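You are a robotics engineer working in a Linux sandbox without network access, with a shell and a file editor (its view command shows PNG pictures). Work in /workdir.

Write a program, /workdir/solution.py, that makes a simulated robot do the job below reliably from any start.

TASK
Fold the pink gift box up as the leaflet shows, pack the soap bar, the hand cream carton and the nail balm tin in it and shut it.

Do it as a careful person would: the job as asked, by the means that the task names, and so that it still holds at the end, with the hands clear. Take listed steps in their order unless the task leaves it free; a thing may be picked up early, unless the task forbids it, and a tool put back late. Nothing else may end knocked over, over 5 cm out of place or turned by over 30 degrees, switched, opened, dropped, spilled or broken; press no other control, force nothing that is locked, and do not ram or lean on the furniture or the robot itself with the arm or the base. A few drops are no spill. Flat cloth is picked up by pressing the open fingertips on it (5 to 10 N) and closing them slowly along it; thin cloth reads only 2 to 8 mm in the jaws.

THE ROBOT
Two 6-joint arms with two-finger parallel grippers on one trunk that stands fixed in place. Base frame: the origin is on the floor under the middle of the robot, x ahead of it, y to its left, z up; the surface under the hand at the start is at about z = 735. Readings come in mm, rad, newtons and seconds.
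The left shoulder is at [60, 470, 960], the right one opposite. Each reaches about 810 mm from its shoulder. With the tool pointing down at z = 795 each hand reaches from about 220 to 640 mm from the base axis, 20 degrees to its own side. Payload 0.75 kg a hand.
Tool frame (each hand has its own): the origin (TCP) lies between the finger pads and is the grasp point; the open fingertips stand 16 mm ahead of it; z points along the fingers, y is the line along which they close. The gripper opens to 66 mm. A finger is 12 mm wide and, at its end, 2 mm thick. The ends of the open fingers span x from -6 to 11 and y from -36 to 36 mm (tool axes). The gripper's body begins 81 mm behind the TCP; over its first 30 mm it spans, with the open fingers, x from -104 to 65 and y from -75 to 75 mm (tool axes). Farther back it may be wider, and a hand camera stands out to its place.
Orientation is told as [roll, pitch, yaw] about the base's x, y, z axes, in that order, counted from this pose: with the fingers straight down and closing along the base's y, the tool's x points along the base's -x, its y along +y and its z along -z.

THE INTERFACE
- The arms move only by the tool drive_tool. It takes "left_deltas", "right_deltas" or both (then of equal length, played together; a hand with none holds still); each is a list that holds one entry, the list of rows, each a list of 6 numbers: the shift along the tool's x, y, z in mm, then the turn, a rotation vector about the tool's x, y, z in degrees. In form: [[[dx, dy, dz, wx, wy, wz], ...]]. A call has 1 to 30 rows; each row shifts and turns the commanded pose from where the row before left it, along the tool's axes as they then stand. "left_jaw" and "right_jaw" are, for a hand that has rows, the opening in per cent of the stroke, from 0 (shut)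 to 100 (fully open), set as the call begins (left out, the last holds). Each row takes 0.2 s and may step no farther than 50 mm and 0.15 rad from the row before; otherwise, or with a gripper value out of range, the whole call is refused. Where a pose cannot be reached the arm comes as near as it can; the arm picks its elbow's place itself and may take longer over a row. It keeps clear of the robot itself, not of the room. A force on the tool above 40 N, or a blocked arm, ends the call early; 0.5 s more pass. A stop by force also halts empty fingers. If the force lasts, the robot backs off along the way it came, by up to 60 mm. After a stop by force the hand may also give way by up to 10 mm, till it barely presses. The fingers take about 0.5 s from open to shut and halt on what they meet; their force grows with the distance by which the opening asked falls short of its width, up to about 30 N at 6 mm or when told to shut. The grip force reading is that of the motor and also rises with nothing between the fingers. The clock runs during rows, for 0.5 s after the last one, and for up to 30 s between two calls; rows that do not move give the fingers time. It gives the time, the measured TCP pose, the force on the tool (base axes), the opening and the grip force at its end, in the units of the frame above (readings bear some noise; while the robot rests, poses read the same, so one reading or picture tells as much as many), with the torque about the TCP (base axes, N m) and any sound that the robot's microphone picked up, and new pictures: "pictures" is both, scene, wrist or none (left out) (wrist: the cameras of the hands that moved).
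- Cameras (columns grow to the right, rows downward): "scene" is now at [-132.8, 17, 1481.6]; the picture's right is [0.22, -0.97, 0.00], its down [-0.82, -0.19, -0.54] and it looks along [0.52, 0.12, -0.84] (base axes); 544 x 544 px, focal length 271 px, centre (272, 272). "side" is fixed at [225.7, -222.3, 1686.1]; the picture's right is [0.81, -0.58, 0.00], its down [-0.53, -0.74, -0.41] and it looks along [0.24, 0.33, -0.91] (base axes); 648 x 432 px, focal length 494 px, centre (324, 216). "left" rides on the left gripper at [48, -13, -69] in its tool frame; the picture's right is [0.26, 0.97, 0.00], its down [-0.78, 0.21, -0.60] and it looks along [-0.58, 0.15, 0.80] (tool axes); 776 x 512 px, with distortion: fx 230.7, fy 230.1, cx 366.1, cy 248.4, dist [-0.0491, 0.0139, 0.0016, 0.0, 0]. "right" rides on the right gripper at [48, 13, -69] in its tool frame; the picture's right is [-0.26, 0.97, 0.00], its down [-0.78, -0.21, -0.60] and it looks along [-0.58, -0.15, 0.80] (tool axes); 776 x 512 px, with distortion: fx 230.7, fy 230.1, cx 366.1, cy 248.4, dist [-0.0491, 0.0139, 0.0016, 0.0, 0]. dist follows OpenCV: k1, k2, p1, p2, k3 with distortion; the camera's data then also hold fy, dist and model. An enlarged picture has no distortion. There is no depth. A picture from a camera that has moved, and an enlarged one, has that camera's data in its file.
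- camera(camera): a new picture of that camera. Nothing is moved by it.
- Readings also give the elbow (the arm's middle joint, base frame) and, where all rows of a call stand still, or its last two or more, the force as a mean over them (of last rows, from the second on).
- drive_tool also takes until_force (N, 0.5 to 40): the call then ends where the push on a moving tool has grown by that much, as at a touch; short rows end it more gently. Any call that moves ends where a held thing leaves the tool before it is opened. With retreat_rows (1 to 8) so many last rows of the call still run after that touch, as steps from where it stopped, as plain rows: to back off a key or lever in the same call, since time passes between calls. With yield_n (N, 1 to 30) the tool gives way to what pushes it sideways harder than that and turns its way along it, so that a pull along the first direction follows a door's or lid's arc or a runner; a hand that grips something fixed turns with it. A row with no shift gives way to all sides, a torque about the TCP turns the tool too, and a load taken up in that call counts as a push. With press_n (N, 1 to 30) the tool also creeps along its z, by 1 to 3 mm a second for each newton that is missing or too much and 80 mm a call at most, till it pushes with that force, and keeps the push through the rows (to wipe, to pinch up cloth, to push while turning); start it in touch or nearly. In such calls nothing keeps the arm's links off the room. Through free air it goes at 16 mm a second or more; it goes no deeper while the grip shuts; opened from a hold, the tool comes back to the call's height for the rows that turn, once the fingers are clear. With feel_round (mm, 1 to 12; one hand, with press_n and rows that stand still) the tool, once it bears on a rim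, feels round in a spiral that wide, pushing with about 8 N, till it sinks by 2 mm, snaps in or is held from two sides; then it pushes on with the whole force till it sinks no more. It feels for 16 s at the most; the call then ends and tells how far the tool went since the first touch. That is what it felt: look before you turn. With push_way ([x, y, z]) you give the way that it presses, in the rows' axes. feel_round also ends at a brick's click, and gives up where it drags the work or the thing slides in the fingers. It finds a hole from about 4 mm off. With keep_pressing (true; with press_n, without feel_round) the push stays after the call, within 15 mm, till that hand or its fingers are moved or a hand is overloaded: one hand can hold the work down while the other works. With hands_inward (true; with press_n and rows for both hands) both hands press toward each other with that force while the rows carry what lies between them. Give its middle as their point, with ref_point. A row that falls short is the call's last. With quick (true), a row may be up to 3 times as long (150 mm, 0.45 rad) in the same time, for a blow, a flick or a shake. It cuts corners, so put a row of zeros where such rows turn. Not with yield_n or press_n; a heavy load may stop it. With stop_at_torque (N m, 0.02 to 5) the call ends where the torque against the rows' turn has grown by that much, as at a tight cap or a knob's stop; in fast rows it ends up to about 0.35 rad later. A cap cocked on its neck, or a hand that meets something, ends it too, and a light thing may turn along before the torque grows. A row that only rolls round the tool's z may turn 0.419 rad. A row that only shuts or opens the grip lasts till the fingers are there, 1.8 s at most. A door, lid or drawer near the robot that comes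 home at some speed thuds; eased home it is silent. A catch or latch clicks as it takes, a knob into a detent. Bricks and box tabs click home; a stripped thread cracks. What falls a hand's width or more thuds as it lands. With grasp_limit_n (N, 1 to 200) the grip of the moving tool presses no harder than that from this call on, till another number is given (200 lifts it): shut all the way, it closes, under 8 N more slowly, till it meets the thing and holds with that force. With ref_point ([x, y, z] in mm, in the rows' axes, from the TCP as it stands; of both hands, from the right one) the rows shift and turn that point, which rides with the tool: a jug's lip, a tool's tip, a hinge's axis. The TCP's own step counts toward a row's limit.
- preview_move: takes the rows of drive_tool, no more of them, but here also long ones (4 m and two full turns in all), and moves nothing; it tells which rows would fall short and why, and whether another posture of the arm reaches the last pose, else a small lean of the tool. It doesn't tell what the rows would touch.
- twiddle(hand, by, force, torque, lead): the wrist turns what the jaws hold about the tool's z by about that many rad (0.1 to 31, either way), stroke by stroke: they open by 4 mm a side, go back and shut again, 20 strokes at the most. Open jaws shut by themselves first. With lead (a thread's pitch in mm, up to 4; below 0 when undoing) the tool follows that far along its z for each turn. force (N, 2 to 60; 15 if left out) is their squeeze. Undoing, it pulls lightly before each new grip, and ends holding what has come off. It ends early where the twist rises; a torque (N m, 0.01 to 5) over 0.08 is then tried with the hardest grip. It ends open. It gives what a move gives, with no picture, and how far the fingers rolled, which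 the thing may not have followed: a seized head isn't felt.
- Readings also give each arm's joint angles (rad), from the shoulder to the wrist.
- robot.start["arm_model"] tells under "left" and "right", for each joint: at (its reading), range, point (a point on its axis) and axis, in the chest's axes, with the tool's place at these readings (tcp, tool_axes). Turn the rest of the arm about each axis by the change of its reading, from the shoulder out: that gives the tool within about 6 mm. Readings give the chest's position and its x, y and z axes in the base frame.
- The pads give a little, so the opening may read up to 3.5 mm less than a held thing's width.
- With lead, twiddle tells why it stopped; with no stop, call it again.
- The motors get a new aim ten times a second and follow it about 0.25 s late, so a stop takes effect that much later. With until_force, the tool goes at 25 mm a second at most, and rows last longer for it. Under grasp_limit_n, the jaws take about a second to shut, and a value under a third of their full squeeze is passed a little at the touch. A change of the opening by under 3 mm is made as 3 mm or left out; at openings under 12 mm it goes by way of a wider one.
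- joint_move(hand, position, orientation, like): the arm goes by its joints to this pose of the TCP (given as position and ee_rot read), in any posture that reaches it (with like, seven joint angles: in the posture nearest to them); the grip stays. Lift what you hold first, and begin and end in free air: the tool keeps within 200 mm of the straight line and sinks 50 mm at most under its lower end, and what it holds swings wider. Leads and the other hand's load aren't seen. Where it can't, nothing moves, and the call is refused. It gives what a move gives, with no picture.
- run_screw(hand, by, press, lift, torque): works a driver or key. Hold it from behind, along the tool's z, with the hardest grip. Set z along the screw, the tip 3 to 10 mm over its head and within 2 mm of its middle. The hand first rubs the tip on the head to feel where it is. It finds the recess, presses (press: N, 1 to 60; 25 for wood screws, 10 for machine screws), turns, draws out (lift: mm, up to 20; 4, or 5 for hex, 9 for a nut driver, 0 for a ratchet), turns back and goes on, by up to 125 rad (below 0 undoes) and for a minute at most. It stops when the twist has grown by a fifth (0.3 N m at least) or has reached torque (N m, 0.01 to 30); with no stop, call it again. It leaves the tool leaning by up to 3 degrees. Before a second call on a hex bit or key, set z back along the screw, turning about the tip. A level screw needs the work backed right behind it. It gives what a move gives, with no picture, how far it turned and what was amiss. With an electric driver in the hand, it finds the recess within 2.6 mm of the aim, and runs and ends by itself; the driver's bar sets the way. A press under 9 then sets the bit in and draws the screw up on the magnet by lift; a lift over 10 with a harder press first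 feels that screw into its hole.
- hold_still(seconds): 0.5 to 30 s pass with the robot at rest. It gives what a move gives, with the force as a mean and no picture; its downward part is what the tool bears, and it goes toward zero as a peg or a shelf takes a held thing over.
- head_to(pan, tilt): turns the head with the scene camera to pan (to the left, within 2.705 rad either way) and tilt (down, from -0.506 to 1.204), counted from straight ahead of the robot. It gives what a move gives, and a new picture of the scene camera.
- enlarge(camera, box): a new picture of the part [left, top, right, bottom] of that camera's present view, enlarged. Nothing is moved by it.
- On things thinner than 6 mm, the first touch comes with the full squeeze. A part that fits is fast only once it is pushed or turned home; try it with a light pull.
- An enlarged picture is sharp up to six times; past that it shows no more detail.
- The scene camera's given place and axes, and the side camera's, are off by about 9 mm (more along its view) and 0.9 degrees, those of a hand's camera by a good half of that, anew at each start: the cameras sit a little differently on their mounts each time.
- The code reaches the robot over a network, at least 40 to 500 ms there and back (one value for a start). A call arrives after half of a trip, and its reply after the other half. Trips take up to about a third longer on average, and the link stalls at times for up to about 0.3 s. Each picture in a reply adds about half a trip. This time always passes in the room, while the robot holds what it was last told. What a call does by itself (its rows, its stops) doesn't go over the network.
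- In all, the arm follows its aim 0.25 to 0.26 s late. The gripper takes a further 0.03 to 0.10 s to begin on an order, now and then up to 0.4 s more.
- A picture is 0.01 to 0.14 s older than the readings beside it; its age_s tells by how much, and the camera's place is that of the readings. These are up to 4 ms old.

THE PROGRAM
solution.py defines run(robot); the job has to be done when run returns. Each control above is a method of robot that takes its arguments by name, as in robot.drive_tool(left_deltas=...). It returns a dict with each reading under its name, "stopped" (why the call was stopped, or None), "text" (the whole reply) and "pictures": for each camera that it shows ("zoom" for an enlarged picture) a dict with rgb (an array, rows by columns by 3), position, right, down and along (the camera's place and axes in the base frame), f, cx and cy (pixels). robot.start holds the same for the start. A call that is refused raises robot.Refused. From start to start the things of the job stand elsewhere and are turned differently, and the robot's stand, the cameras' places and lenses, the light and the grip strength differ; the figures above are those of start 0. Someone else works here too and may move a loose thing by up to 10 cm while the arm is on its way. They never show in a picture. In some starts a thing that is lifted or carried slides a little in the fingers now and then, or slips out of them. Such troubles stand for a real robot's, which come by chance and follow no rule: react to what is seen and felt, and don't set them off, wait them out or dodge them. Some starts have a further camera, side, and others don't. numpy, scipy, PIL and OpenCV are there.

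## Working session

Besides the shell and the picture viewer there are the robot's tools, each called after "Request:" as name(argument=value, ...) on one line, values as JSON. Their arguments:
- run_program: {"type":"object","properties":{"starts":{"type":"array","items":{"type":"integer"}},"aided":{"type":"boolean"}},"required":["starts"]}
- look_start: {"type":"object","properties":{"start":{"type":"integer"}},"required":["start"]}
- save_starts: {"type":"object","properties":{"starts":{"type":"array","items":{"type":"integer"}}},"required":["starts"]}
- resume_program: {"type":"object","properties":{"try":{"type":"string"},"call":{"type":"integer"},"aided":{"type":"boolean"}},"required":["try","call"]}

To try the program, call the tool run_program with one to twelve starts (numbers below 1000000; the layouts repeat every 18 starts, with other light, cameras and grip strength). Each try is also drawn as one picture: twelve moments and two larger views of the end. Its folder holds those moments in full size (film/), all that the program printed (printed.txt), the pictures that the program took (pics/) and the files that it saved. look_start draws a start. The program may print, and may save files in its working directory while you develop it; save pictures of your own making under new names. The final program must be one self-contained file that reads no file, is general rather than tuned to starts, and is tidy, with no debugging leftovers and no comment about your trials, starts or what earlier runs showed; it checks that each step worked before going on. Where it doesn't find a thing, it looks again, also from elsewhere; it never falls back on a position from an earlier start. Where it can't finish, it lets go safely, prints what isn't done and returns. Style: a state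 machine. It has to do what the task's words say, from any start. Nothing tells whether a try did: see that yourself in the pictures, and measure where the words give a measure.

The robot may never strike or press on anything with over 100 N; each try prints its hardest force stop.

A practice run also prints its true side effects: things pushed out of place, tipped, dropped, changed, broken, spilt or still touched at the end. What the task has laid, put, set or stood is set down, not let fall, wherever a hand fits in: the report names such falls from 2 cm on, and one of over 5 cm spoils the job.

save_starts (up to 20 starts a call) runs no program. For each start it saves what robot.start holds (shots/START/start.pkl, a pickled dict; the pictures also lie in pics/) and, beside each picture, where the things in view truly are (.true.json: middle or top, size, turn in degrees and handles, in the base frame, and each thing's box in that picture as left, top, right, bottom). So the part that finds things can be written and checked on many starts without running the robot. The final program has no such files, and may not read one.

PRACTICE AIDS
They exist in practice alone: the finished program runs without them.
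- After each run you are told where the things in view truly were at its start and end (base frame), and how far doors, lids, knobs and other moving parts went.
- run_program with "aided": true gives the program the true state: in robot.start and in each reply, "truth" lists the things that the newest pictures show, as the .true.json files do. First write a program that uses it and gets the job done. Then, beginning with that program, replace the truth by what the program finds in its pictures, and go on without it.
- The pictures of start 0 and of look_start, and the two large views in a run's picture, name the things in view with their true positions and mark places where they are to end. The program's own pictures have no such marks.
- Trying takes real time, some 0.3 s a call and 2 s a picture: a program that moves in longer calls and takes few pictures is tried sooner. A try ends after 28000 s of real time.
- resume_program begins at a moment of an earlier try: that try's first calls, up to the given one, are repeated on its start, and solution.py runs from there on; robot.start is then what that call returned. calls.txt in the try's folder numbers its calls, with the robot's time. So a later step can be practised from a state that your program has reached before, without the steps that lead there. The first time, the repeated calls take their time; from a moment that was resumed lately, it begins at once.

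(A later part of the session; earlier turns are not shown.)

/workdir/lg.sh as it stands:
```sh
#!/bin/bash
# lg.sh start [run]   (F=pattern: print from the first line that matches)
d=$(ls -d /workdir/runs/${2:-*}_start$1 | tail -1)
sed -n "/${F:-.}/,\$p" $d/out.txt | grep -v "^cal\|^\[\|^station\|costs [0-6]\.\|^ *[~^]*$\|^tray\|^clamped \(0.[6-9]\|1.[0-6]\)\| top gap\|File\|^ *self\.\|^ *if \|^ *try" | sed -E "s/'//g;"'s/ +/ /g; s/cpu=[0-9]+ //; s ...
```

```bash
cd /workdir && cat src/i_pack.py src/l_find.py; for s in 61 66 69; do echo == $s; F="pack the nail" W=170 ./lg.sh $s 066 | grep -v "scene \(tray\|soap\|hand\)\|picks" | head -32; done
```

```text
# ---------------------------------------------------------------- packing moves

GRASP_HEIGHT = 9.5
GENTLE_GRIP = 6
FLOOR_SPACE = np.array([(-73, -46), (73, 52)])  # what the lid's wings and flap leave free


def grasp_pose(pitch):
    return tool_pose(GRASP_HEIGHT * UP, turn(Y_AXIS, pitch) @ TOOL_DOWN)


def inside_points(box, packed):
    """Points on the box's walls and on the gifts in it."""
    return np.vstack([box.points(PANELS.keys() - {"floor"})] + [solid.edge_points(5) for solid in packed])


class Pick(Move):
    """Takes a gift by its two long faces; it is worked out in the gift's frame."""

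    def __init__(self, gift, side, shunned):
        self.gift, ways = gift, []
        yaws = product(range(0, 360, 15), [0]) if gift.round else product((0, 180), range(-24, 25, 8))
        for (yaw, twist), pitch, roll in product(yaws, range(-52, 53, 4), (-10, -5, 0, 5, 10)):
            pose = pivot(GRASP_HEIGHT * UP, UP, yaw + twist) @ pivot(GRASP_HEIGHT * UP, X_AXIS, roll) @ grasp_pose(pitch)
            hover = pose.shifted((HEIGHT + 18) * UP) if gift.seat else drawn_back(pose, 25).shifted(28 * UP)
            ways.append(Way([hover, pose], gift.size[1] + (10 if gift.seat else 20),
                            (pitch / 25) ** 2 + (twist / (3 if gift.seat else 9)) ** 2 + (roll / 7) ** 2, pitch=pitch))
        super().__init__("pick up the " + gift.name, ways, [Stage(gift.pose.inv()(shunned))] * 2, sides=[side])
        self.meets = ("tray", gift.name)

    def perform(self, job, plan):
        arm, gift = plan.arm, self.gift
        job.travel(arm, plan.path[0], plan.way.gaps[0])
        view = job.peer(arm, gift.pose(10 * UP), gift.size[0] / 2 + 28)
        if not job.measure(gift, view, gift.pose) or np.linalg.norm(gift.pose(30 * X_AXIS) - plan.place(30 * X_AXIS)) > 16:
            raise Trouble(f"the {gift.name} is no longer where it was")
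        plan.place = gift.pose
        hover, grasp = plan.poses
        above = grasp.nudged(0.4 * grasp.twist_to(hover))
        job.move(arm, hover, above, speed=10, free=True)
        job.settle(arm, above, tries=2)
        job.move(arm, grasp, speed=5)
        job.move(arm, jaw=0, rest=9, grasp_limit_n=GENTLE_GRIP)
        job.probe(arm, "gripped")
        gift.seen, gift.fallen = False, True
        if abs(arm.gap - gift.size[1]) > 11:
            raise Trouble(f"the {gift.name} isn't between the jaws")
        arm.laden, gift.seat = True, None
        job.fixtures.pop(gift.name, None)
        job.move(arm, grasp.shifted(12 * UP), speed=4)
        job.move(arm, hover, speed=8)

    @staticmethod
    def set_down(job, plan):
        """Lowers a gift from a plan's first pose to its second, lets it go and rises again."""
        arm, gift, (hover, seat) = plan.arm, plan.move.gift, plan.poses
        job.move(arm, hover, seat.shifted(26 * UP), speed=8)
        job.settle(arm, seat.shifted(26 * UP), tries=2)
        job.move(arm, seat.shifted(-0.5 * UP), speed=3)
        job.probe(arm, "seated")
        arm.laden, gift.fallen = False, arm.gap < gift.size[1] - 12
        job.move(arm, jaw=plan.way.gaps[1], rest=4)
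        job.move(arm, seat.shifted(20 * UP), speed=5, rest=0)
        job.move(arm, hover, speed=12, grasp_limit_n=FULL_GRIP)


class Place(Move):
    """Sets a gift down on the box's floor. If it hangs askew, the floor turns it level between the fingertips."""

    def __init__(self, box, gift, pick, packed):
        self.gift, ways = gift, []
        rim = panel_points(gift.outline) + GRASP_HEIGHT * UP
        pitches = [pitch for pitch in range(-32, 33, 8) if abs(pitch - pick.way.pitch) <= 32]
        for x, y, yaw in product(range(-54, 55, 2), (-22, -10, 2, 14, 26), range(0, 360, 90)):
            seat = Pose((x, y, CARD), turn(UP, yaw))
            spot = seat(rim)
            if (np.clip(spot[:, :2], *FLOOR_SPACE) == spot[:, :2]).all() and all(other.distance(spot) > 2.5 for other in packed):
                astray = ((abs(x) - gift.slot[0]) / 2) ** 2 + ((y - 2) / 25) ** 2 + 9 * (yaw % 180 != gift.slot[1])
                for pitch in pitches:
                    tilt, pose = abs(pitch - pick.way.pitch), seat @ grasp_pose(pitch)
                    ways.append(Way([pose.shifted((HEIGHT + 16 + gift.size[0] / 2 * sind(tilt)) * UP), pose], gift.size[1] + 8,
                                    12 * astray / (astray + 8) + (tilt / 20) ** 2, seat=seat))
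        if not ways:
            raise Trouble(f"the box has no room for the {gift.name}")
        super().__init__("pack the " + gift.name, ways, [Stage(inside_points(box, packed))] * 2, sides=[pick.arm.side])
        self.pick, self.outcomes = pick, [box]

    def perform(self, job, plan):
        arm, gift, held = plan.arm, self.gift, grasp_pose(self.pick.way.pitch).inv()
        load = held(Solid(gift.corners).edge_points(12))
        try:
            self.pick.move.perform(job, self.pick)
            job.approach(plan, load)
            seat = plan.place @ plan.way.seat
            plan.place = plan.place.shifted(job.grip_offset(arm, gift, held) * seat.R[:, 0])
            Pick.set_down(job, plan)
            job.record(gift, seat)
        finally:
            arm.laden = arm.laden and arm.gap > gift.size[1] - 12
            if arm.laden:
                job.move(arm, arm.true_pose().shifted(max(0, TABLE + 100 - arm.true_pose()(TIP)[2]) * UP), speed=8)
                job.travel(arm, self.pick.path[0], None, load)
                Pick.set_down(job, self.pick)


class Finder(Watcher):
    """Keeps track of the tray and the gifts."""

    def __init__(self, robot):
        super().__init__(robot)
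        self.tray, self.gifts, self.brink = Tray(), make_gifts(), None

    def is_in_box(self, pose):
        return (np.abs(self.carton.pose.inv()(pose.p)[:2]) < (HALF_X, HALF_Y)).all()

    def grounded(self, thing, pose):
        """The pose with its foot on what lies under it."""
        tray = self.tray.pose if thing is not self.tray else None
        on_tray = tray and (np.abs(tray.inv()(pose.p)) < self.tray.size / 2)[:2].all()
        foot = TRAY_FLOOR if on_tray else CARD * self.is_in_box(pose)
        return box_pose(*pose.p[:2], bearing_of(pose.R[:, 0])).shifted(foot * UP)

    def measure(self, thing, view, guess):
        """Fits a thing near a guess and tells whether it is there. One that may have fallen may lie on its side."""
        def fit(stance, yaw):
            thing.stand(stance)
            start = self.grounded(thing, guess @ Pose(R=turn(UP, yaw)))
            pose, share = thing.fit(view, start, carton=self.carton)
            return share - 0.1 * (stance != before), stance, pose
        before = thing.stance
        fits = [fit(0, 0)]
        if fits[0][0] < 0.7 and (thing.fallen or before):
            fits += [fit(1, yaw) for yaw in range(0, 180, 30 if thing.round else 180)]
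        share, stance, pose = max(fits, key=lambda found: found[0])
        self.measured(thing, view, guess, fits)
        thing.seen = share > 0.25
        thing.stand(stance if thing.seen else before)
        if thing.seen:
            self.record(thing, pose)
        return thing.seen

    def record(self, thing, pose):
        """A thing in the box goes where the box goes; any other is in the way."""
        thing.pose, thing.seat = pose, self.carton.pose.inv() @ pose if self.is_in_box(pose) else None
        self.fixtures[thing.name] = thing.solid()
        if thing.seat:
            del self.fixtures[thing.name]

    def search(self, thing, view):
        """Where on the table a view shows a thing, or None."""
        clear = self.fixtures["easel"].distances(np.dstack([GRID, np.full(GRID.shape[:2], TABLE + 10)])) > 10
        pose, score = thing.search(view, clear & (self.brink > 16) & (GRID[..., 0] < 800))
        self.say("search", thing.name, xyy(pose), "%.2f" % score)
        return pose if score > 0.2 else None

    def find_things(self):
        """Looks over the table, and takes a close look at what has moved or lies in the box."""
        box, tray = self.carton.pose.p, self.tray.pose.p if self.tray.pose else vec(560, -300, TABLE)
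        wide = self.zoom((box + tray) / 2, np.linalg.norm(box - tray) / 2 + 260)
        for thing in [self.tray] + self.gifts:
            known, found = self.carton.pose @ thing.seat if thing.seat else thing.pose, self.search(thing, wide)
            if thing.seen and found and not thing.seat and thing.distance(known, found) < 14:
                continue
            thing.seen = any(self.measure(thing, self.zoom(guess.p, thing.size[0]), guess)
                             for guess in ((known, found) if thing.seat else (found, known)) if guess)

    def seek(self, gift):
        """Looks for a gift with the hand cameras: where it was, in the box, and along the platform that hides the near table."""
        for point in [pose.p for pose in (gift.pose or self.tray.pose, self.carton.pose) if pose] \
                + [vec(330, y, TABLE) for y in (-250, 0, 250)]:
            for arm in sorted(self.arms.values(), key=lambda arm: -arm.sign * point[1]):
                if self.visit(arm, point + 150 * UP, 0, 0, 0):
                    found = self.search(gift, self.glance(arm))
                    found = found and self.measure(gift, self.peer(arm, found.p, 75), found)
                    self.park(arm)
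                    if found:
                        return
                    break
        raise Trouble(f"the {gift.name} is nowhere to be seen")

    def grip_offset(self, arm, gift, held):
        """How far from its middle a gift is gripped, along its length; `held` is its planned pose in the tool frame."""
        tool = arm.true_pose()
        view = self.peer(arm, tool(TIP), gift.size[0] / 2 + 20)
        pose, share = gift.fit(view, tool @ held, HELD)
        self.measured(gift, view, tool @ held, [(share, 0, pose)])
        return np.clip(pose.inv()(tool(TIP))[0], -14, 14) if share > 0.25 else 0.0
== 61
pack nail balm tin costs inf
 773 move box left 0.0 [86 0 37] [-0 0]
 -> [-1.4 0.7 1.1] 0.83 rw=108 |
 785 pack nail balm tin right 3.9 [52 2 11] [-0.3 0]
 hand nail 0.30 moved [4.2 1.6 0] err [3.7 3.9 0] 0 0
 gripped gap 39.2 F [0.2 1.3 0.5]
 hand nail 0.56 in box [46 5.4 -180] moved [6.8 -1.5 0] err [0.6 7.9 -6.8] 0 16
 seated gap 39.1 F [0.4 -0.5 5.2]
 -> [4 -0.8 0.3] 0.81 |
 scene nail 0.54 in box [59.1 -1.5 174] err [0.8 -0.4 -0.5] 0 0
 810 pack nail balm tin left 1.3 [52 2 11] [0.1 0]
 hand nail 0.12 in box [58.7 -0.9 171.7] moved [0.4 -0.5 0] err [1.2 0.2 -0.5] 0 0
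TROUBLE 812 nail balm tin is no longer where it was
 -> [0.1 -0 0.1] 0.81 |
 scene nail 0.53 in box [59.2 -1.5 168.9] err [0.9 -0.5 -0.5] 0 0
Traceback most recent call last:
 statetrouble=stateNone
RuntimeError: too many tries
== 66
pack nail balm tin costs 8.1
 953 move box left 0.0 [86 0 37] [-0 0]
 -> [-1.6 -2.7 0.8] 0.81 | err [-0.3 1.2 0.2] 
 965 pack nail balm tin right 4.1 [52 2 11] [-0.1 0]
 hand nail 1.00 moved [3.3 3.5 0] err [3.5 3 0] 0 0
 gripped gap 39.4 F [1.7 -5.3 1.2]
 hand nail 0.66 in box [62.3 2.9 0.1] moved [0.6 0.3 -0] err [3.1 3.7 3.1] 0 26
 seated gap 39.2 F [2.7 -2.2 5.7]
 -> [-0.1 0 -0] 0.82 | err [-0.3 1.3 0.2] 
 scene nail 0.51 in box [55.4 1.1 4.1] err [1.5 1.1 -0.5] 0 0
shut lid costs inf
 990 move box left 0.0 [86 0 37] [-0 0]
 -> [-0.2 1.1 0.6] 0.82 | err [-0 1.5 -0.1] 
search nail balm tin [384 106 0] 0.30
 scene nail 0.34 in box [58.5 1.7 2.3] err [3.3 -0.1 -0.5] 0 0
 1003 pack nail balm tin left 1.4 [52 2 11] [0 0]
 hand nail 0.13 in box [58.7 1.1 1.4] moved [0.2 -0.7 0] err [3 -0.8 -0.5] 0 0
TROUBLE 1005 nail balm tin is no longer where it was
 -> [-0 -0 -0] 0.80 | err [-0 1.5 -0.1] 
search nail balm tin [384 106 0] 0.31
 scene nail 0.30 in box [58.5 1.7 2.5] err [3.2 -0.1 -0.5] 0 0
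Traceback most recent call last:
 statetrouble=stateNone
RuntimeError: too many tries
== 69
 925 pack nail balm tin right 1.9 [-50 2 11] [-0.3 0]
 hand nail 0.06 moved [1.5 0.1 0] err [3.8 0.7 0] 0 0
TROUBLE 927 nail balm tin is no longer where it was
 -> [0 0 0] 0.88 | err [1.3 1.4 -0.3] 
 scene nail 1.00 err [2.3 0.6 0] 0 0
 935 pack nail balm tin right 1.9 [-50 2 11] [-0.3 0]
 hand nail 0.07 moved [1.2 0.9 0] err [3.5 1.5 0] 0 0
TROUBLE 937 nail balm tin is no longer where it was
 -> [0 -0 0] 0.88 | err [1.3 1.4 -0.3] 
 scene nail 1.00 err [2.3 0.6 0] 0 0
Traceback most recent call last:
 statetrouble=stateNone
RuntimeError: too many tries
```

```bash
cd /workdir && cat src/j_track.py src/k_watch.py
```

```text
# ---------------------------------------------------------------- following the box in the pictures

def edge_samples(name):
    """Points on a panel's cut edges and on its own crease, each with a step onward and one outward, and which lie on the crease."""
    points, directions = outline_samples(np.array(PANELS[name][3], float))

    def on_crease(panel):
        _, point, axis, outline = PANELS[panel]
        along = np.array(outline) @ axis
        return (np.abs((points - point) @ axis[::-1]) < 0.1) & (along.min() < points @ axis) & (points @ axis < along.max())
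    own = ~np.any([on_crease(child) & (PANELS[child][0] == name) for child in PANELS], axis=0)
    samples = np.stack([points, points + directions, points + directions[:, ::-1] * (1, -1) * ~on_crease(name)[:, None]], 1)
    return np.pad(samples[own], ((0, 0), (0, 0), (0, 1))), on_crease(name)[own]


EDGE_SAMPLES = {name: edge_samples(name) for name in PANELS if name != "floor"}
FACE_SAMPLES = {name: points[(points[:, :2] @ PANEL_EDGES[name][:, :2].T + PANEL_EDGES[name][:, 2] < -4).all(1)][::2]
                for name, points in PANEL_POINTS.items()}
CREASES = [name for name in PANELS if name not in ("floor", "inner")]


def with_crease(carton, name, angle):
    """The rim's two creases count as one, and a box that lies on its back rocks with the back crease."""
    if name == "rim":
        return curled(carton, carton.angles["front"], min(angle, 180))
    return carton.bent({"floor": angle, name: angle} if name == "back" and carton.angles["floor"] else {name: angle})


def crease_of(carton, name):
    return carton.angles[name] + (name == "rim") * carton.angles["inner"]


class Belief:
    """What is known of the creases before looking. The first guess is the expected one; where guesses differ, a crease is loose."""

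    def __init__(self, guesses):
        self.expected = guesses[0]
        self.loose = [name for name in CREASES if np.ptp([crease_of(guess, name) for guess in guesses]) > 1]

    def creases(self, carton):
        """The creases worth measuring: not those that were never bent, nor those that the tabs hold."""
        angles = carton.angles
        return [name for name in CREASES if not (angles["front"] == 90 and name in LOCKED)
                and (name in self.loose or angles[PANELS[name][0] if "ear" in name else name] > 8)]

    def favour(self, carton):
        """A loose crease is likeliest as expected, and else rather low; the others have hardly moved."""
        total = 0.0
        for name in CREASES:
            angle = crease_of(carton, name)
            off = angle - crease_of(self.expected, name)
            total += 5 * np.exp(-(off / 12) ** 2) - angle / 25 if name in self.loose else -1.5 * np.log1p((off / 6) ** 2)
        return total


class Tracker:
    """Fits the box's place and creases to the edges and the pink of one picture."""

    def __init__(self, view, bulks):
        self.view, self.eye, self.balls = view, view.pose.p, np.vstack(bulks) - view.pose.p
        logs = np.log(view.smooth + 50)
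        down, right = np.gradient(logs, axis=(0, 1))
        tensor = cv2.GaussianBlur(np.dstack([(down * down).sum(2), (right * down).sum(2), (right * right).sum(2)]), (0, 0), 0.8)
        energy = tensor[..., 0] + tensor[..., 2] + 1e-9
        step, ridge = (cv2.morphologyEx(image, cv2.MORPH_TOPHAT, np.ones((5, 5))) for image in (np.sqrt(energy), logs[..., 1]))
        low, high = np.percentile(view.pink, (25, 93))
        self.sharp = np.dstack([tensor * (step / (step + 0.015) / energy)[..., None], ridge ** 2 / (ridge ** 2 + 0.008)])
        self.soft = 2 * cv2.GaussianBlur(self.sharp, (0, 0), 3)
        self.pink = np.float32(np.clip((view.pink - low) / (high - low) / 0.25 - 1, 0, 1))

    def unhidden(self, points):
        """Which points are in the picture and behind neither the platform nor an arm."""
        rays = points - self.eye
        over_deck = self.eye[0] + rays[:, 0] * np.minimum(1, (DECK - self.eye[2]) / rays[:, 2])
        along = unit(rays) @ self.balls.T
        behind = (self.balls ** 2).sum(1) - along ** 2 < (np.resize(RADII, len(self.balls)) + 6) ** 2
        return self.view.shows(points) & (over_deck > DECK_FRONT + 6) & ~behind.any(1)

    def edges(self, carton):
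        """Points along all edges, on the card's face that is toward the camera or else on top of it."""
        edges = []
        for name, (samples, _) in EDGE_SAMPLES.items():
            frame = carton.frame(name)
            facing = np.clip(4 * unit(self.eye - frame(samples[0, 0])) @ frame.R[:, 2], -1, 1)
            sideways = 1 - np.maximum(0, (samples[:, 2:] - samples[:, :1]) @ frame.R[2])
            edges.append(frame(samples + facing * sideways[..., None] * CARD / 2 * UP))
        return np.vstack(edges)

    def visible(self, carton, edges):
        seen = np.concatenate([~on_crease | (carton.angles[name] > 25) for name, (_, on_crease) in EDGE_SAMPLES.items()])
        return seen & carton.unhidden(edges[:, 0], self.eye) & self.unhidden(edges[:, 0])

    def features(self, carton):
        """The points on edges and on faces that the camera should see."""
        edges = self.edges(carton)
        faces = np.vstack([carton.frame(name)(points) for name, points in FACE_SAMPLES.items()])
        return edges[self.visible(carton, edges)], faces[self.unhidden(faces)]

    @staticmethod
    def sample(image, uv):
        return cv2.remap(image, np.float32(uv - 0.5).reshape(-1, uv.shape[-2], 2), None, cv2.INTER_LINEAR)

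    def along(self, edges, image, offsets=0):
        """How clearly the picture has these edges; a cut edge that faces up shows as a bright line."""
        uv = self.view.project(edges[..., :2, :])
        x, y = np.moveaxis(unit(uv[..., 1, :] - uv[..., 0, :] + 1e-9), -1, 0)
        yy, xy, xx, ridge = np.moveaxis(self.sample(image, uv[..., 0, :] + offsets), -1, 0)
        return yy * x * x - 2 * xy * x * y + xx * y * y + ridge * np.maximum(0, edges[..., 2, 2] - edges[..., 0, 2])

    def support(self, edges, faces, image):
        return self.along(edges, image), self.sample(self.pink, self.view.project(faces))

    def score(self, carton):
        edges, faces = self.features(carton)
        if min(len(edges), len(faces)) < 5:
            return -np.inf
        lines, pinks = self.support(edges, faces, self.sharp)
        seen = unit(edges[:, 0] - self.eye) * np.linalg.norm(carton.pose.p - self.eye)
        crowd = np.maximum(0, 1 - cdist(seen, seen) / 5).sum(1)
        return ((lines - 0.2) / crowd).sum() + 0.3 * (pinks - 1).sum()

    def agreement(self, carton):
        """The share of the expected edges that the picture shows."""
        edges, faces = self.features(carton)
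        return (self.support(edges, faces, self.sharp)[0] > 0.35).mean() if min(len(edges), len(faces)) > 20 else 0.0

    def slide(self, carton, reach=24, step=4):
        """The best place on a grid of shifts and turns; a turn counts by its way 150 mm from the middle."""
        edges, faces = self.features(carton)
        steps = np.arange(-reach, reach + 1, step)
        shifts, best = np.array(list(product(steps, steps, [0]))), (-np.inf, Pose())
        for way in steps if min(len(edges), len(faces)) > 20 else ():
            spin = pivot(edges[:, 0].mean(0), UP, np.degrees(way / 150))
            lines, pinks = self.support(spin(edges[::3]) + shifts[:, None, None], spin(faces[::5]) + shifts[:, None], self.soft)
            scores = lines.mean(1) + 0.3 * pinks.mean(1)
            best = max(best, (scores.max(), spin.shifted(shifts[scores.argmax()])), key=lambda fit: fit[0])
        return carton.at(best[1] @ carton.pose)

    def best(self, cartons, belief):
        return max(cartons, key=lambda carton: self.score(carton) + belief.favour(carton))

    def bend(self, carton, name, reach, belief):
        """The box with the best angle of one crease."""
        angles = crease_of(carton, name) + np.arange(-reach, reach + 1, 2)
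        angles = [angle for angle in angles if -30 * ("ear" in name) <= angle <= 180] + [crease_of(belief.expected, name)]
        return self.best([with_crease(carton, name, angle) for angle in angles], belief)

    def refine(self, carton, creases):
        """Moves the box and the given creases together until its edges lie on the nearest ones of the picture."""
        def changed(x):
            moved = carton.at(carton.pose.nudged(vec(x[0], x[1], 0, 0, 0, x[2] / 150)))
            for name, turned in zip(creases, x[3:]):
                moved = with_crease(moved, name, crease_of(carton, name) + turned)
            return moved
        x = np.zeros(3 + len(creases))
        for radius in (6, 3, 2):
            edges = self.edges(changed(x))
            seen, uv = self.visible(changed(x), edges), self.view.project(edges)
            normals, offsets = unit(uv[:, 1] - uv[:, 0] + 1e-9)[:, ::-1] * (1, -1), np.arange(-radius - 0.5, radius + 0.6, 0.5)
            strength, shift = steepest(self.along(edges[:, None], self.sharp, offsets[:, None] * normals[:, None]), offsets)
            seen, targets = seen & (strength > 0.3), uv[:, 0] + shift[:, None] * normals

            def misfit(x):
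                across = ((self.view.project(self.edges(changed(x))[:, 0]) - targets) * normals).sum(1)
                return np.r_[across[seen], x[:3] / 30, np.tile(x[3:] / 10, 8)]
            x = least_squares(misfit, x, loss="cauchy", f_scale=radius / 3, max_nfev=6).x
        return changed(x)

    def fit(self, guess, belief):
        """The box near a guess, though its loose creases may stand at any angle."""
        creases = belief.creases(guess)
        carton = self.refine(self.slide(guess), [])
        for name in creases:
            carton = self.bend(carton, name, 70, belief) if name in belief.loose else carton
        carton = self.refine(carton, creases)
        for name in creases:
            carton = self.bend(carton, name, 14, belief)
        return self.refine(carton, [])


# ---------------------------------------------------------------- looking

# Where a hand looks at the flat blank from: place in the box frame, lean away from the shoulder, lean aside, roll.
VIEWPOINTS = [((0, 90, 190), 15, 0, 0), ((-30, 60, 110), 20, 0, -60), ((10, 90, 120), 10, 25, 60),
              ((-50, 60, 110), 10, -25, 0), ((0, 130, 100), -5, 0, 0), ((50, 40, 120), 32, 12, 25)]


class Watcher(Planner):
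    """Takes pictures and brings the arms and all cameras into one frame."""

    def __init__(self, robot):
        super().__init__(robot)
        self.head = View(robot.start["pictures"]["scene"])
        self.head_error = Pose()
        self.guesses = []
        for arm in self.arms.values():
            arm.lens = View(robot.start["pictures"][arm.side])

    def turn_head(self, pan, tilt):
        self.head = View(self.note(self.robot.head_to(pan=pan, tilt=tilt))["pictures"]["scene"])

    def zoom(self, point, reach):
        """An enlarged scene picture that shows `reach` mm round a point, less the dark platform that would overexpose it."""
        pose = self.head_error @ self.head.pose
        left, top, right, bottom = self.head.window(point, reach, pose)
        deck = self.head.project([(DECK_FRONT, point[1] + aside, DECK) for aside in (-reach, reach)], pose)[:, 1].max()
        rise = np.clip(bottom - deck - 2, 0, top)
        return View(self.enlarged("scene", (left, top - rise, right, bottom - rise)), pose, self.head.grey)

    def enlarged(self, camera, box):
        return self.robot.enlarge(camera=camera, box=[int(edge) for edge in box])["pictures"]["zoom"]

    def glance(self, arm):
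        """The upper half of a hand camera's view, joined from two crops: the dark fingers would overexpose the whole."""
        focal, centre, size = 300.0, vec(520, 345), (1080, 380)
        colours = weights = 1e-6
        for box in ((0, 0, 420, 277), (356, 0, 776, 277)):
            picture = self.enlarged(arm.side, box)
            scale = focal / picture["f"]
            warp = np.c_[scale * np.eye(2), centre - 0.5 - scale * (vec(picture["cx"], picture["cy"]) - 0.5)]
            weight = np.float32(np.bartlett(picture["rgb"].shape[1])[:, None] * np.ones(picture["rgb"].shape))
            colours = colours + cv2.warpAffine(weight * picture["rgb"], warp, size)
            weights = weights + cv2.warpAffine(weight, warp, size)
        return View({**picture, "rgb": np.uint8(colours / weights), "f": focal, "cx": centre[0], "cy": centre[1]},
                    arm.camera_pose(), arm.lens.grey)

    def peer(self, arm, point, reach):
        """An enlarged picture of a hand camera that shows `reach` mm round a point."""
        pose = arm.camera_pose()
        return View(self.enlarged(arm.side, arm.lens.window(point, reach, pose)), pose, arm.lens.grey)

    def tracker(self, carton, reach=250):
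        points = carton.points()
        middle = np.maximum((points.min(0) + points.max(0)) / 2, (DECK_FRONT + 160, -np.inf, 0))
        return Tracker(self.zoom(middle, reach), [self.bulk(arm) for arm in self.arms.values()])

    def look(self):
        """Finds the box again: as the last move should have left it, as it was before, or somewhere round there."""
        guesses = self.guesses or [self.carton]
        belief = Belief(guesses)
        for reach in (380, 380, 480):
            tracker = self.tracker(guesses[0])
            best = tracker.best([tracker.fit(guess, belief) for guess in guesses], belief)
            best = best.bent(LOCKED) if best.angles["front"] > 83 else best  # only the tabs can hold it that steep
            self.seen(tracker, best, guesses)
            if tracker.agreement(best) > 0.6:
                self.carton, self.guesses = best, []
                return
            tracker = self.tracker(guesses[0], reach)
            guesses = sorted((tracker.refine(tracker.slide(guess, reach / 3, reach / 48), []) for guess in guesses),
                             key=tracker.score, reverse=True)
        raise Trouble("the box can't be made out")

    def sight_blank(self, view):
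        """A camera's pose in the frame of the flat blank with its weight, or None."""
        fits = [(box, *fit_flat(view, box, (30, 20, 12, 6, 3, 3))) for box in (self.carton.pose, find_blank(view)[0]) if box]
        box, pose, weight, count = max(fits, key=lambda fit: fit[3])
        self.say([fit[3] for fit in fits])
        return (box.inv() @ pose, weight) if count > 60 else None

    def visit(self, arm, point, away, aside, roll):
        """Takes a hand to a viewpoint, or as near to it as it reaches well."""
        bearing = bearing_of(point - arm.pivots[1])
        ways = []
        for back in range(-60, 300, 30):
            R = turn(UP, bearing) @ turn((1, 0, 0), aside) @ turn((0, 1, 0), -away - back / 10) \
                @ turn(UP, arm.sign * roll) @ TOOL_DOWN
            pose = tool_pose(point - back * pointing(bearing), R)
            ways.append(Way([self.carton.pose.inv() @ pose], FULL_GAP, (back / 80) ** 2))
        plans = self.team(Move("look", ways, [Stage.of(self.box)], sides=[arm.side]), self.carton.pose)[1]
        for plan in plans:
            self.travel(arm, plan.path[0], FULL_GAP)
        return bool(plans)

    def fit_arms(self, sightings, guess):
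        """Fits both arms' errors and the blank's place to the cameras' poses over the blank."""
        arms = list(self.arms.values())

        def unpack(x):
            box = guess.nudged(vec(20 * x[0], 20 * x[1], 0, 0, 0, 0.025 * x[2]))
            return box, dict(zip(arms, x[3:].reshape(2, -1) * ERROR_SPREAD))

        def misfit(x):
            box, errors = unpack(x)
            return np.concatenate([weight @ arm.camera_pose(q, errors[arm]).twist_to(box @ pose)
                                   for arm, q, pose, weight in sightings] + [x])
        start = np.concatenate([guess.twist_to(self.carton.pose)[[0, 1, 5]] / (20, 20, 0.025)]
                               + [arm.errors / ERROR_SPREAD for arm in arms])
        fit = least_squares(misfit, start, loss="soft_l1", f_scale=2.0, max_nfev=10)
        box, errors = unpack(fit.x)
        self.carton = Carton(box)
        for arm in arms:
            arm.errors = errors[arm]
        return np.sqrt((fit.fun[:6 * len(sightings)].reshape(-1, 6) ** 2).mean(1))

    def calibrate(self):
        """Measures the arms and the scene camera against the flat blank; tells whether all of it agrees."""
        guess, sightings = self.carton.pose, []
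        for arm in self.arms.values():
            greys = []
            for spot, *angles in VIEWPOINTS:
                view = self.visit(arm, self.carton.pose(vec(arm.sign, 1, 1) * spot), *angles) and self.glance(arm)
                sighting = view and self.sight_blank(view)
                if sighting:
                    greys.append(find_grey(view))
                    arm.lens.grey = np.median(greys, axis=0)
                    sightings.append((arm, arm.q, *sighting))
                    misses = self.fit_arms(sightings, guess)
                    self.say("cal", arm.side, view.pose.twist_to(self.carton.pose @ sighting[0])[:3], misses)
            self.park(arm)
            if sightings and misses.max() > 3:
                del sightings[misses.argmax()]
                misses = self.fit_arms(sightings, guess)
            if sum(sighting[0] is arm for sighting in sightings) < 4:
                return False
        view = self.zoom(self.carton.pose((0, 70, 0)), 250)
        sighting = self.sight_blank(view)
        if sighting:
            self.head_error = self.carton.pose @ sighting[0] @ view.pose.inv()
        return bool(sighting) and misses.max() < 4
```

```bash
cd /workdir && cat src/g_scene.py; ls tmp/*.py | tr '\n' ' '
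```

```text
# ---------------------------------------------------------------- things on the table

CELL = 4.0
GRID = np.stack(np.meshgrid(np.arange(-100, 1000, CELL), np.arange(-750, 800, CELL), indexing="ij"), -1)


def from_above(view, image, height=0.0):
    """An image laid out on the table's grid, and where the view shows the table unhidden by the robot."""
    points = np.dstack([GRID, np.full(GRID.shape[:2], TABLE + height)])
    uv = (view.project(points) - 0.5).astype(np.float32)
    light = cv2.remap(view.light, uv, None, cv2.INTER_LINEAR)
    share = min(1, (DECK - TABLE) / (view.pose.p[2] - TABLE))
    seen = view.shows(points) & (GRID[..., 0] + share * (view.pose.p[0] - GRID[..., 0]) > DECK_FRONT)
    seen &= cv2.erode(light, np.ones((3, 3))) > 0.33 * np.percentile(view.light, 75)
    return cv2.remap(image, uv, None, cv2.INTER_LINEAR), seen


def match_shape(votes, polygon, yaws, border):
    """The pose at which a polygon holds most of the votes and its border fewest, with a score up to 1."""
    size = 2 * int((np.linalg.norm(polygon, axis=1).max() + border) / CELL) + 3
    best = (None, -np.inf)
    for yaw in yaws:
        inside = np.zeros((size, size), np.uint8)
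        corners = (polygon @ turn(UP, yaw)[:2, :2].T / CELL + size // 2)[:, ::-1]
        cv2.fillPoly(inside, [np.round(corners * 16).astype(np.int32)], 1, shift=4)
        around = cv2.dilate(inside, np.ones((2 * int(border / CELL) + 1,) * 2)) - inside
        shape = inside - around * min(1.0, inside.sum() / around.sum())
        score = cv2.filter2D(np.float32(votes), -1, np.float32(shape / np.abs(shape).sum()), borderType=cv2.BORDER_CONSTANT)
        if score.max() > best[1]:
            best = (box_pose(*GRID[np.unravel_index(score.argmax(), score.shape)], yaw), score.max())
    return best


def find_blank(view):
    """The flat blank's rough pose, and how well its shape stands out in pink."""
    pink, seen = from_above(view, view.pink)
    if seen.sum() < 3000:
        return None, 0.0
    low, high = np.percentile(pink[seen], 25), np.sort(pink[seen])[-int(30000 / CELL ** 2)]
    votes = np.clip(2 * (pink - low) / max(0.02, high - low) - 1, -1, 1) * seen
    return match_shape(votes, OUTLINE, range(-180, 180, 2), 24)


def find_grey(view):
    """The colour that the grey table has in a view; all else on and round it is redder."""
    colours, seen = from_above(view, (view.smooth + 1) / (view.light[..., None] + 1))
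    colours = np.vstack([colours[seen & (np.linalg.norm(GRID - (400, 80), axis=-1) < 380)], np.ones((3, 3))])
    return np.median(colours[np.argsort(colours[:, 0])[:len(colours) // 3]], axis=0)


TRAY_FLOOR = 4.0
# How freely a fit may shift a thing along its own x, y and z, and turn it about them (by the way at 30 mm).
LYING, HELD = vec(20, 20, 0, 0, 0, 20), vec(20, 1, 0.2, 0, 0.6, 0.3)


class Thing:
    """A block with rounded upright edges, known by its tints. Each has weights, a low and a high level."""

    def __init__(self, name, size, radius, tints):
        self.name, self.tints = name, tints
        self.stances = [(size, radius), ((size[0], size[2], size[1]), min(radius, 3))]
        self.stand(0)
        self.pose, self.seat, self.seen, self.fallen = None, None, False, False

    def stand(self, stance):
        """Lays it flat (0) or on its side (1)."""
        size, radius = self.stances[stance]
        self.stance, self.size, self.round = stance, vec(*size), 2 * radius == size[0]
        bearings = np.array([quarter + step for quarter in range(0, 360, 90) for step in (1, 23, 45, 67, 89)])
        rays = np.c_[cosd(bearings), sind(bearings)]
        self.outline = np.sign(rays) * (self.size[:2] / 2 - radius) + radius * rays
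        self.corners = np.array([(*corner, z) for z in (0, size[2]) for corner in self.outline])

    def solid(self):
        return Solid(self.pose(self.corners))

    def distance(self, one, other):
        """How far its outline at one pose is from that at another."""
        return cdist(one(self.corners)[:, :2], other(self.corners)[:, :2]).min(1).max()

    @staticmethod
    def tint(view, weights):
        return view.tint(vec(*weights) / view.grey)

    def shade(self, view, distance):
        """The picture as +1 where it has all of this thing's tints, lettering filled in, and -1 elsewhere."""
        shades = [2 * (self.tint(view, weights) - low) / (high - low) - 1 for weights, low, high in self.tints]
        letters = np.ones((2 * int(3 * view.focal[0] / distance) + 1,) * 2)
        return cv2.morphologyEx(np.float32(np.clip(np.min(shades, 0), -1, 1)), cv2.MORPH_CLOSE, letters)

    def search(self, view, allowed):
        """The likeliest pose on the table, and its score."""
        votes, seen = from_above(view, self.shade(view, view.pose.p[2] - TABLE), 2 + self.size[2] / 2)
        yaws = [0] if self.round else range(0, 180, 6)
        return match_shape(np.where(allowed, votes * seen, -1), self.outline, yaws, 12)

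    def fit(self, view, start, freedom=LYING, carton=None):
        """Moves a pose until the outline lies on the picture's edges; also gives how well edges and tint agree, up to 1.

        Blur and glare make a thing look larger or smaller, so the outline may swell all round."""
        distance = np.linalg.norm(start.p - view.pose.p)
        shade, scale = self.shade(view, distance), view.focal[0] / distance
        middle, x = self.size[2] / 2 * UP, np.zeros(7)

        def moved(x):
            return start @ tool_pose(middle + x[:3] * freedom[:3], rot(x[3:6] * freedom[3:] / 30), middle)

        def visible(points):
            return view.shows(points) & (carton.unhidden(points + 2 * UP, view.pose.p) if carton else True)
        for reach in (10, 6, 3, 3):
            uv = view.project(moved(x)(self.corners))
            hull = ConvexHull(uv).vertices
            hull = np.r_[hull, hull[0]]
            sides = np.diff(uv[hull], axis=0)
            way = np.r_[0, np.cumsum(np.linalg.norm(sides, axis=1))]
            marks = (np.arange(80) + 0.5) / 80 * way[-1]
            points = np.stack([np.interp(marks, way, axis) for axis in self.corners[hull].T], 1)
            normals = unit(sides)[np.searchsorted(way, marks) - 1, ::-1] * (1, -1) * scale
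            offsets = np.arange(-reach - 1.5, reach + 1.6, 0.5)
            uv = view.project(moved(x)(points))
            lines = uv[:, None] + offsets[:, None] * normals[:, None]
            falling = -5 * gaussian_filter1d(view.sample(shade, lines), 2, order=1)
            lit = view.sample(view.light, lines) > 60
            drop, shift = steepest(falling[:, 3:-3] * lit[:, 6:], offsets[3:-3])
            beside = moved(x)(points) + 2 / scale * normals @ view.pose.R[:, :2].T
            in_sight = visible(beside)
            seen = (drop > 0.5) & in_sight

            def misfit(x):
                across = ((view.project(moved(x)(points)) - uv) * normals).sum(1) / scale ** 2 - shift
                return np.r_[across[seen] + 2.5 * np.tanh(x[6]), x]
            fit = least_squares(misfit, x, loss="soft_l1" if reach > 3 else "cauchy", f_scale=0.7)
            x = fit.x
        top = moved(x)(np.array([(*corner * share, self.size[2]) for corner in self.outline for share in (0.3, 0.6, 0.85)]))
        top = view.project(top[visible(top)])
        filled = view.sample(shade, top[view.sample(view.light, top) > 60]) > -0.5
        return moved(x), (np.abs(fit.fun[:-7]) < 1.5).sum() / max(36, in_sight.sum()) * filled.sum() / max(10, len(filled))


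class Gift(Thing):
    """A thing to pack. Its slot tells how far from the box's middle it is to lie, and its turn."""

    def __init__(self, name, size, radius, tints, slot):
        super().__init__(name, size, radius, tints)
        self.slot = slot


class Tray(Thing):
    def __init__(self):
        super().__init__("tray", (180, 200, 9), 10, [((0.15, 0.85, -1), 0.012, 0.062)])

    @staticmethod
    def tint(view, weights):
        """The tray is so pale that its tint is counted from the table's."""
        tint = view.tint(vec(*weights) / view.grey)
        colour = np.maximum(view.pink / 0.02, tint / 0.2)
        return tint - np.percentile(tint[colour <= max(1, np.percentile(colour, 15))], 30)


def make_gifts():
    """The gifts in the order of packing."""
    return [Gift("hand cream carton", (90, 28, 20), 0.5, [((-0.2, -1, 1.2), -0.03, 0.15), ((0.5, -1, 0.5), 0.02, 0.16)], (10, 90)),
            Gift("soap bar", (62, 40, 20), 3, [((-0.7, 1, -0.3), 0.0, 0.11)], (40, 0)),
            Gift("nail balm tin", (40, 40, 18), 20, [((0.2, 1, -1.2), 0.07, 0.23), ((1, -0.3, -0.7), 0.22, 0.46)], (50, 0))]


# The leaflet's drawings on its leaning sheet: across from the middle, up from the lower edge, width and height.
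DRAWINGS = np.array([(-99, 51, 97, 75), (101, 47, 51, 71), (-146, 142, 86, 52), (-52, 139, 60, 62), (46, 137, 59, 73),
                     (150, 141, 87, 68), (-148, 220, 87, 44), (-48, 229, 82, 38), (49, 229, 80, 37), (154, 228, 86, 40)])
SHEET = np.array([(1, 0, 0), (0, sind(27), cosd(27))])
EASEL = np.array([(x, y, z) for x in (-210, 210) for y, z in ((0, 0), (135, 265), (193, 0))], float)


def find_easel(view):
    """The pose of the leaflet's lower edge, from the pattern of its pink drawings, and a score up to 1."""
    rays = np.c_[cosd(np.arange(0, 360, 60)), sind(np.arange(0, 360, 60))]
    inner, outer = ((DRAWINGS[:, None, :2] + rays * (DRAWINGS[:, None, 2:] * share + margin)).reshape(-1, 2) @ SHEET
                    for share, margin in ((0.28, 0), (0.5, 9)))
    lit = view.light > 0.4 * np.percentile(view.light, 75)
    votes = np.clip((view.pink - np.median(view.pink[lit])) / 0.04, 0, 1) * lit
    best = (vec(700, 200, -60), -np.inf)
    for spread, counts in (((300, 620, 90), (41, 83, 31)), ((20, 20, 6), (11, 11, 9))):
        xs, ys, yaws = (np.linspace(at - wide, at + wide, count) for at, wide, count in zip(best[0], spread, counts))
        places = np.array([(x, y, TABLE) for x in xs for y in ys])
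        for yaw in yaws:
            points = places[:, None] + np.vstack([inner, outer]) @ turn(UP, yaw).T
            samples = view.sample(votes, view.project(points)) * view.shows(points)
            scores = samples[:, :len(inner)].mean(1) - samples[:, len(inner):].mean(1)
            if scores.max() > best[1]:
                best = (vec(*places[scores.argmax(), :2], yaw), scores.max())
    return box_pose(*best[0]), best[1]


def find_brink(view):
    """For each cell of the grid, how far it is from where the brown floor shows beyond the table's edge, or may be."""
    brown, seen = from_above(view, view.tint((0.5, 0.5, -1)))
    floor = cv2.morphologyEx(np.uint8((brown > 0.33) & seen), cv2.MORPH_OPEN, np.ones((15, 15)))
    beyond = ~view.shows(np.dstack([np.maximum(GRID, (DECK_FRONT + 130, -np.inf)), np.full(seen.shape, TABLE)]))
    floor = np.uint8(cv2.dilate(floor, np.ones((15, 15))) & (brown > 0.33) & seen | beyond)
    return cv2.distanceTransform(1 - floor, cv2.DIST_L2, 3) * CELL


def on_grid(values, points):
    cells = np.round((points[..., :2] - GRID[0, 0]) / CELL).astype(int)
    return values[tuple(np.moveaxis(np.clip(cells, 0, np.array(values.shape) - 1), -1, 0))]
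tmp/an1.py tmp/an2.py tmp/an3.py tmp/an4.py tmp/an5.py tmp/an6.py tmp/an7.py tmp/c1.py tmp/chk.py tmp/ed.py tmp/env.py tmp/fing.py tmp/flat.py tmp/g1.py tmp/g10.py tmp/g11.py tmp/g12.py tmp/g2.py tmp/g3.py tmp/g4.py tmp/g5.py tmp/g6.py tmp/g7.py tmp/g8.py tmp/g9.py tmp/lay.py tmp/lay2.py tmp/lay3.py tmp/r1.py tmp/rolls.py tmp/snaps.py tmp/strokes.py tmp/t1.py tmp/t2.py tmp/t3.py tmp/t4.py tmp/t5.py tmp/t6.py tmp/t7.py tmp/t8.py tmp/trk.py tmp/truth.py tmp/viz.py 
```

```bash
cd /workdir && ls -t tmp/*.py | head -8 | tr '\n' ' '; cat tmp/env.py; cat tmp/g12.py | head -40; sed -n '/^class View/,/^def steepest/p' src/a_base.py; sed -n '/^def fit_flat/,$p' src/e_box.py
```

```text
tmp/t2.py tmp/t1.py tmp/rolls.py tmp/strokes.py tmp/t8.py tmp/t7.py tmp/g12.py tmp/g7.py import sys,glob; sys.path.insert(0,'/workdir/tmp')
from truth import *
from viz import load,rect
for f in sorted(glob.glob('/workdir/src/[a-z]_*.py')): exec(compile(open(f).read(),f,'exec'))
np.set_printoptions(suppress=True,linewidth=200,precision=1)
POSES=np.load('/workdir/tmp/poses.npy')
def tpose(i): p=POSES[i%18]; return box_pose(p[0],p[1],np.degrees(p[2]))
def xyy(p): return np.r_[p.p[:2],np.degrees(np.arctan2(p.R[1,0],p.R[0,0]))]
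def tile(ims,cols,path='/workdir/tmp/a.png'):
    ims=list(ims); ims+=[ims[0]*0]*(-len(ims)%cols)
    cv2.imwrite(path,np.vstack([np.hstack(ims[i:i+cols]) for i in range(0,len(ims),cols)]))
def kept(f):
    d=pickle.load(open(f,'rb')); R=d['R']
    v=View(dict(rgb=cv2.imdecode(d['png'],1),f=d['focal'][0],fy=d['focal'][1],cx=d['centre'][0],cy=d['centre'][1],dist=d['dist'],right=R[:,0],down=R[:,1],along=R[:,2],position=d['p'])); return v,d['extra']
def draw_layout(l,polys=(),tag=''):
    b=l['brink']; im=np.where(b[...,None]>0,255,(120,170,220)).astype(np.uint8)[::-1,::-1]; im=cv2.resize(im,None,fx=1.2,fy=1.2,interpolation=0).copy()
    def px(P): P=np.asarray(P); return np.c_[(800-P[:,1])*0.3,(1000-P[:,0])*0.3].astype(np.int32)
    def poly(P,c): cv2.polylines(im,[px(P)],True,c,1)
    poly([(190,-700),(190,700)],(0,0,0)); poly(box_pose(*l['box'])(np.c_[OUTLINE,0*OUTLINE[:,0]]),(0,0,255))
    poly(box_pose(*l['easel'])([(-210,0,0),(210,0,0),(210,193,0),(-210,193,0)]),(90,90,90))
    for g in make_gifts()+[Tray()]: poly(box_pose(*l['things'][g.name])(g.corners[:20]),(0,140,0))
    for P,c in polys: poly(P,c)
    for y in (-200,0,200,400): cv2.circle(im,tuple(px([(190,y)])[0]),2+2*(y==0),(0,0,0),-1)
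    im=im[60:275,45:375].copy(); cv2.putText(im,str(tag),(300,15),0,0.5,(255,0,0),1); im[0]=im[:,0]=0; return im
import sys; sys.path.insert(0,'/workdir/tmp')
from trk import *
import json
np.set_printoptions(precision=3)
ims=[]
for d in sorted(glob.glob('/workdir/runs/050_start*'))+sorted(glob.glob('/workdir/runs/049_start*')):
    s=int(d.split('start')[-1]); fs=[f for f in sorted(glob.glob(d+'/pics/0[3-7]*_zoom.png')) if (c:=json.load(open(f[:-3]+'json')))['position'][2]>1300 and c['f']<700]
    if len(fs)<2: continue
    v0,v=View(load(fs[-2] if len(fs)>2 else fs[0])),View(load(fs[-1])); v0=View(load([f for f in fs if json.load(open(f[:-3]+'json'))['f']<445][0])); v.grey=v0.grey=find_grey(v0)
    T={t['name']:t for t in json.load(open(glob.glob(f'/workdir/shots/{s%18}/pics/*scene.true.json')[0]))['things']} if 0 else None
    b=find_brink(v0); rgb,seen=from_above(v0,v0.rgb[...,::-1]); rgb[(b>0)&(b<9)]=(255,0,0)
    g=Tray(); p,sc=g.search(v,(b>16)&(GRID[...,0]<800))
    t=v.tint(vec(.15,.85,-1)/v.grey); ring=np.c_[g.outline,np.zeros(20)]
    print(s,xyy(p).round(),'%.2f'%sc,'tray',np.percentile(v.sample(t,v.project(p(ring*0.85))),[20,80]),'table',np.percentile(v.sample(t,v.project(p(ring*1.15))),[20,80]),'level %.3f'%np.median(v.tint((.15,.85,-1))-g.tint(v,(.15,.85,-1))),'floor',np.percentile(from_above(v0,v0.tint((.5,.5,-1)))[0][b==0],[5,50]))
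    im=rgb[::-1,::-1][30:200,60:].copy(); cv2.putText(im,str(s),(2,14),0,.5,(0,0,255)); ims.append(cv2.resize(im,None,fx=.8,fy=.8,interpolation=cv2.INTER_AREA))
tile(ims[:10],5)
class View:
    """A picture with its lens, its place (axes: right, down, along) and the colour that grey has in it."""

    def __init__(self, picture, pose=None, grey=1.0):
        self.rgb, self.grey = picture["rgb"], grey
        self.size = self.rgb.shape[1::-1]
        self.focal = vec(picture["f"], picture.get("fy", picture["f"]))
        self.centre = vec(picture["cx"], picture["cy"])
        self.dist = picture.get("dist")
        axes = np.c_[picture["right"], picture["down"], picture["along"]]
        self.pose = pose or Pose(picture["position"], Rotation.from_matrix(axes).as_matrix())
        self.smooth = cv2.GaussianBlur(self.rgb.astype(np.float32), (0, 0), 0.8)
        self.light = self.smooth.mean(2)
        self.pink = self.tint(vec(1, -2, 1) / 3)

    def tint(self, weights):
        """A difference of the colour channels, apart from brightness."""
        return self.smooth @ np.float32(weights) / (self.light + 10)

    def project(self, points, pose=None):
        pose = pose or self.pose
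        local = (np.asarray(points, float) - pose.p) @ pose.R
        xy = local[..., :2] / np.maximum(local[..., 2:], 1.0)
        if self.dist is not None:
            k1, k2, p1, p2, _ = self.dist
            x, y = xy[..., 0], xy[..., 1]
            r2 = x * x + y * y
            gain = 1 + k1 * r2 + k2 * r2 * r2
            xy = np.stack([x * gain + 2 * p1 * x * y + p2 * (r2 + 2 * x * x),
                           y * gain + 2 * p2 * x * y + p1 * (r2 + 2 * y * y)], -1)
        return xy * self.focal + self.centre

    def shows(self, points, pose=None, margin=2):
        pose = pose or self.pose
        local = (np.asarray(points, float) - pose.p) @ pose.R
        uv = self.project(points, pose)
        ahead = np.linalg.norm(local, axis=-1) < 2.6 * local[..., 2]
        return ahead & (uv > margin).all(-1) & (uv < np.array(self.size) - margin).all(-1)

    def window(self, point, reach, pose):
        """The part of the picture that shows `reach` mm round a point."""
        size = np.array(self.size)
        half = size / size[1] * np.clip(reach * self.focal[0] / max(1, (point - pose.p) @ pose.R[:, 2]), 40, size[1] / 2)
        middle = np.clip(self.project(point, pose), half, size - half)
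        return np.r_[middle - half, middle + half]

    @staticmethod
    def sample(image, uv):
        return map_coordinates(image, [uv[..., 1] - 0.5, uv[..., 0] - 0.5], order=1, mode="nearest")
def fit_flat(view, box, radii):
    """The camera's pose from the flat blank's outline: pose, weight matrix, number of edge points met."""
    flat, directions = outline_samples(OUTLINE)
    points = box(np.c_[flat, np.full(len(flat), CARD)])
    onward = points + np.c_[directions, np.zeros(len(flat))] @ box.R.T
    x = np.zeros(6)
    for radius in radii:
        pose = view.pose.nudged(x)
        uv = view.project(points, pose)
        normals = unit(view.project(onward, pose) - uv + 1e-9)[:, ::-1] * (-1, 1)
        offsets = np.arange(-radius - 4, radius + 4.1, 0.5)
        lines = uv[:, None] + offsets[:, None] * normals[:, None]
        pink, light = view.sample(view.pink, lines), view.sample(view.light, lines)
        drop = (pink[:, 4:-12] + pink[:, 6:-10] - pink[:, 10:-6] - pink[:, 12:-4]) / 2
        drop[(light[:, 16:] < 80) | (light[:, :-16] < 80)] = 0
        strength, shift = steepest(drop, offsets[8:-8])
        seen = (strength > 0.018) & view.shows(points, pose, radius + 4)
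        edges = uv + shift[:, None] * normals

        def misfit(x):
            across = ((view.project(points[seen], view.pose.nudged(x)) - edges[seen]) * normals[seen]).sum(1)
            return np.r_[across, x[:3] / 30, x[3:] / 0.1]
        fit = least_squares(misfit, x, loss="soft_l1" if radius > 6 else "cauchy", f_scale=max(0.5, radius / 8),
                            x_scale=[1, 1, 1, 0.005, 0.005, 0.005])
        x = fit.x
    spread = 0.25 * np.linalg.inv(fit.jac.T @ fit.jac) + np.diag([0.3] * 3 + [0.001] * 3) ** 2
    return view.pose.nudged(x), np.linalg.cholesky(np.linalg.inv(spread)).T, int((np.abs(fit.fun[:-6]) < 1).sum())
```

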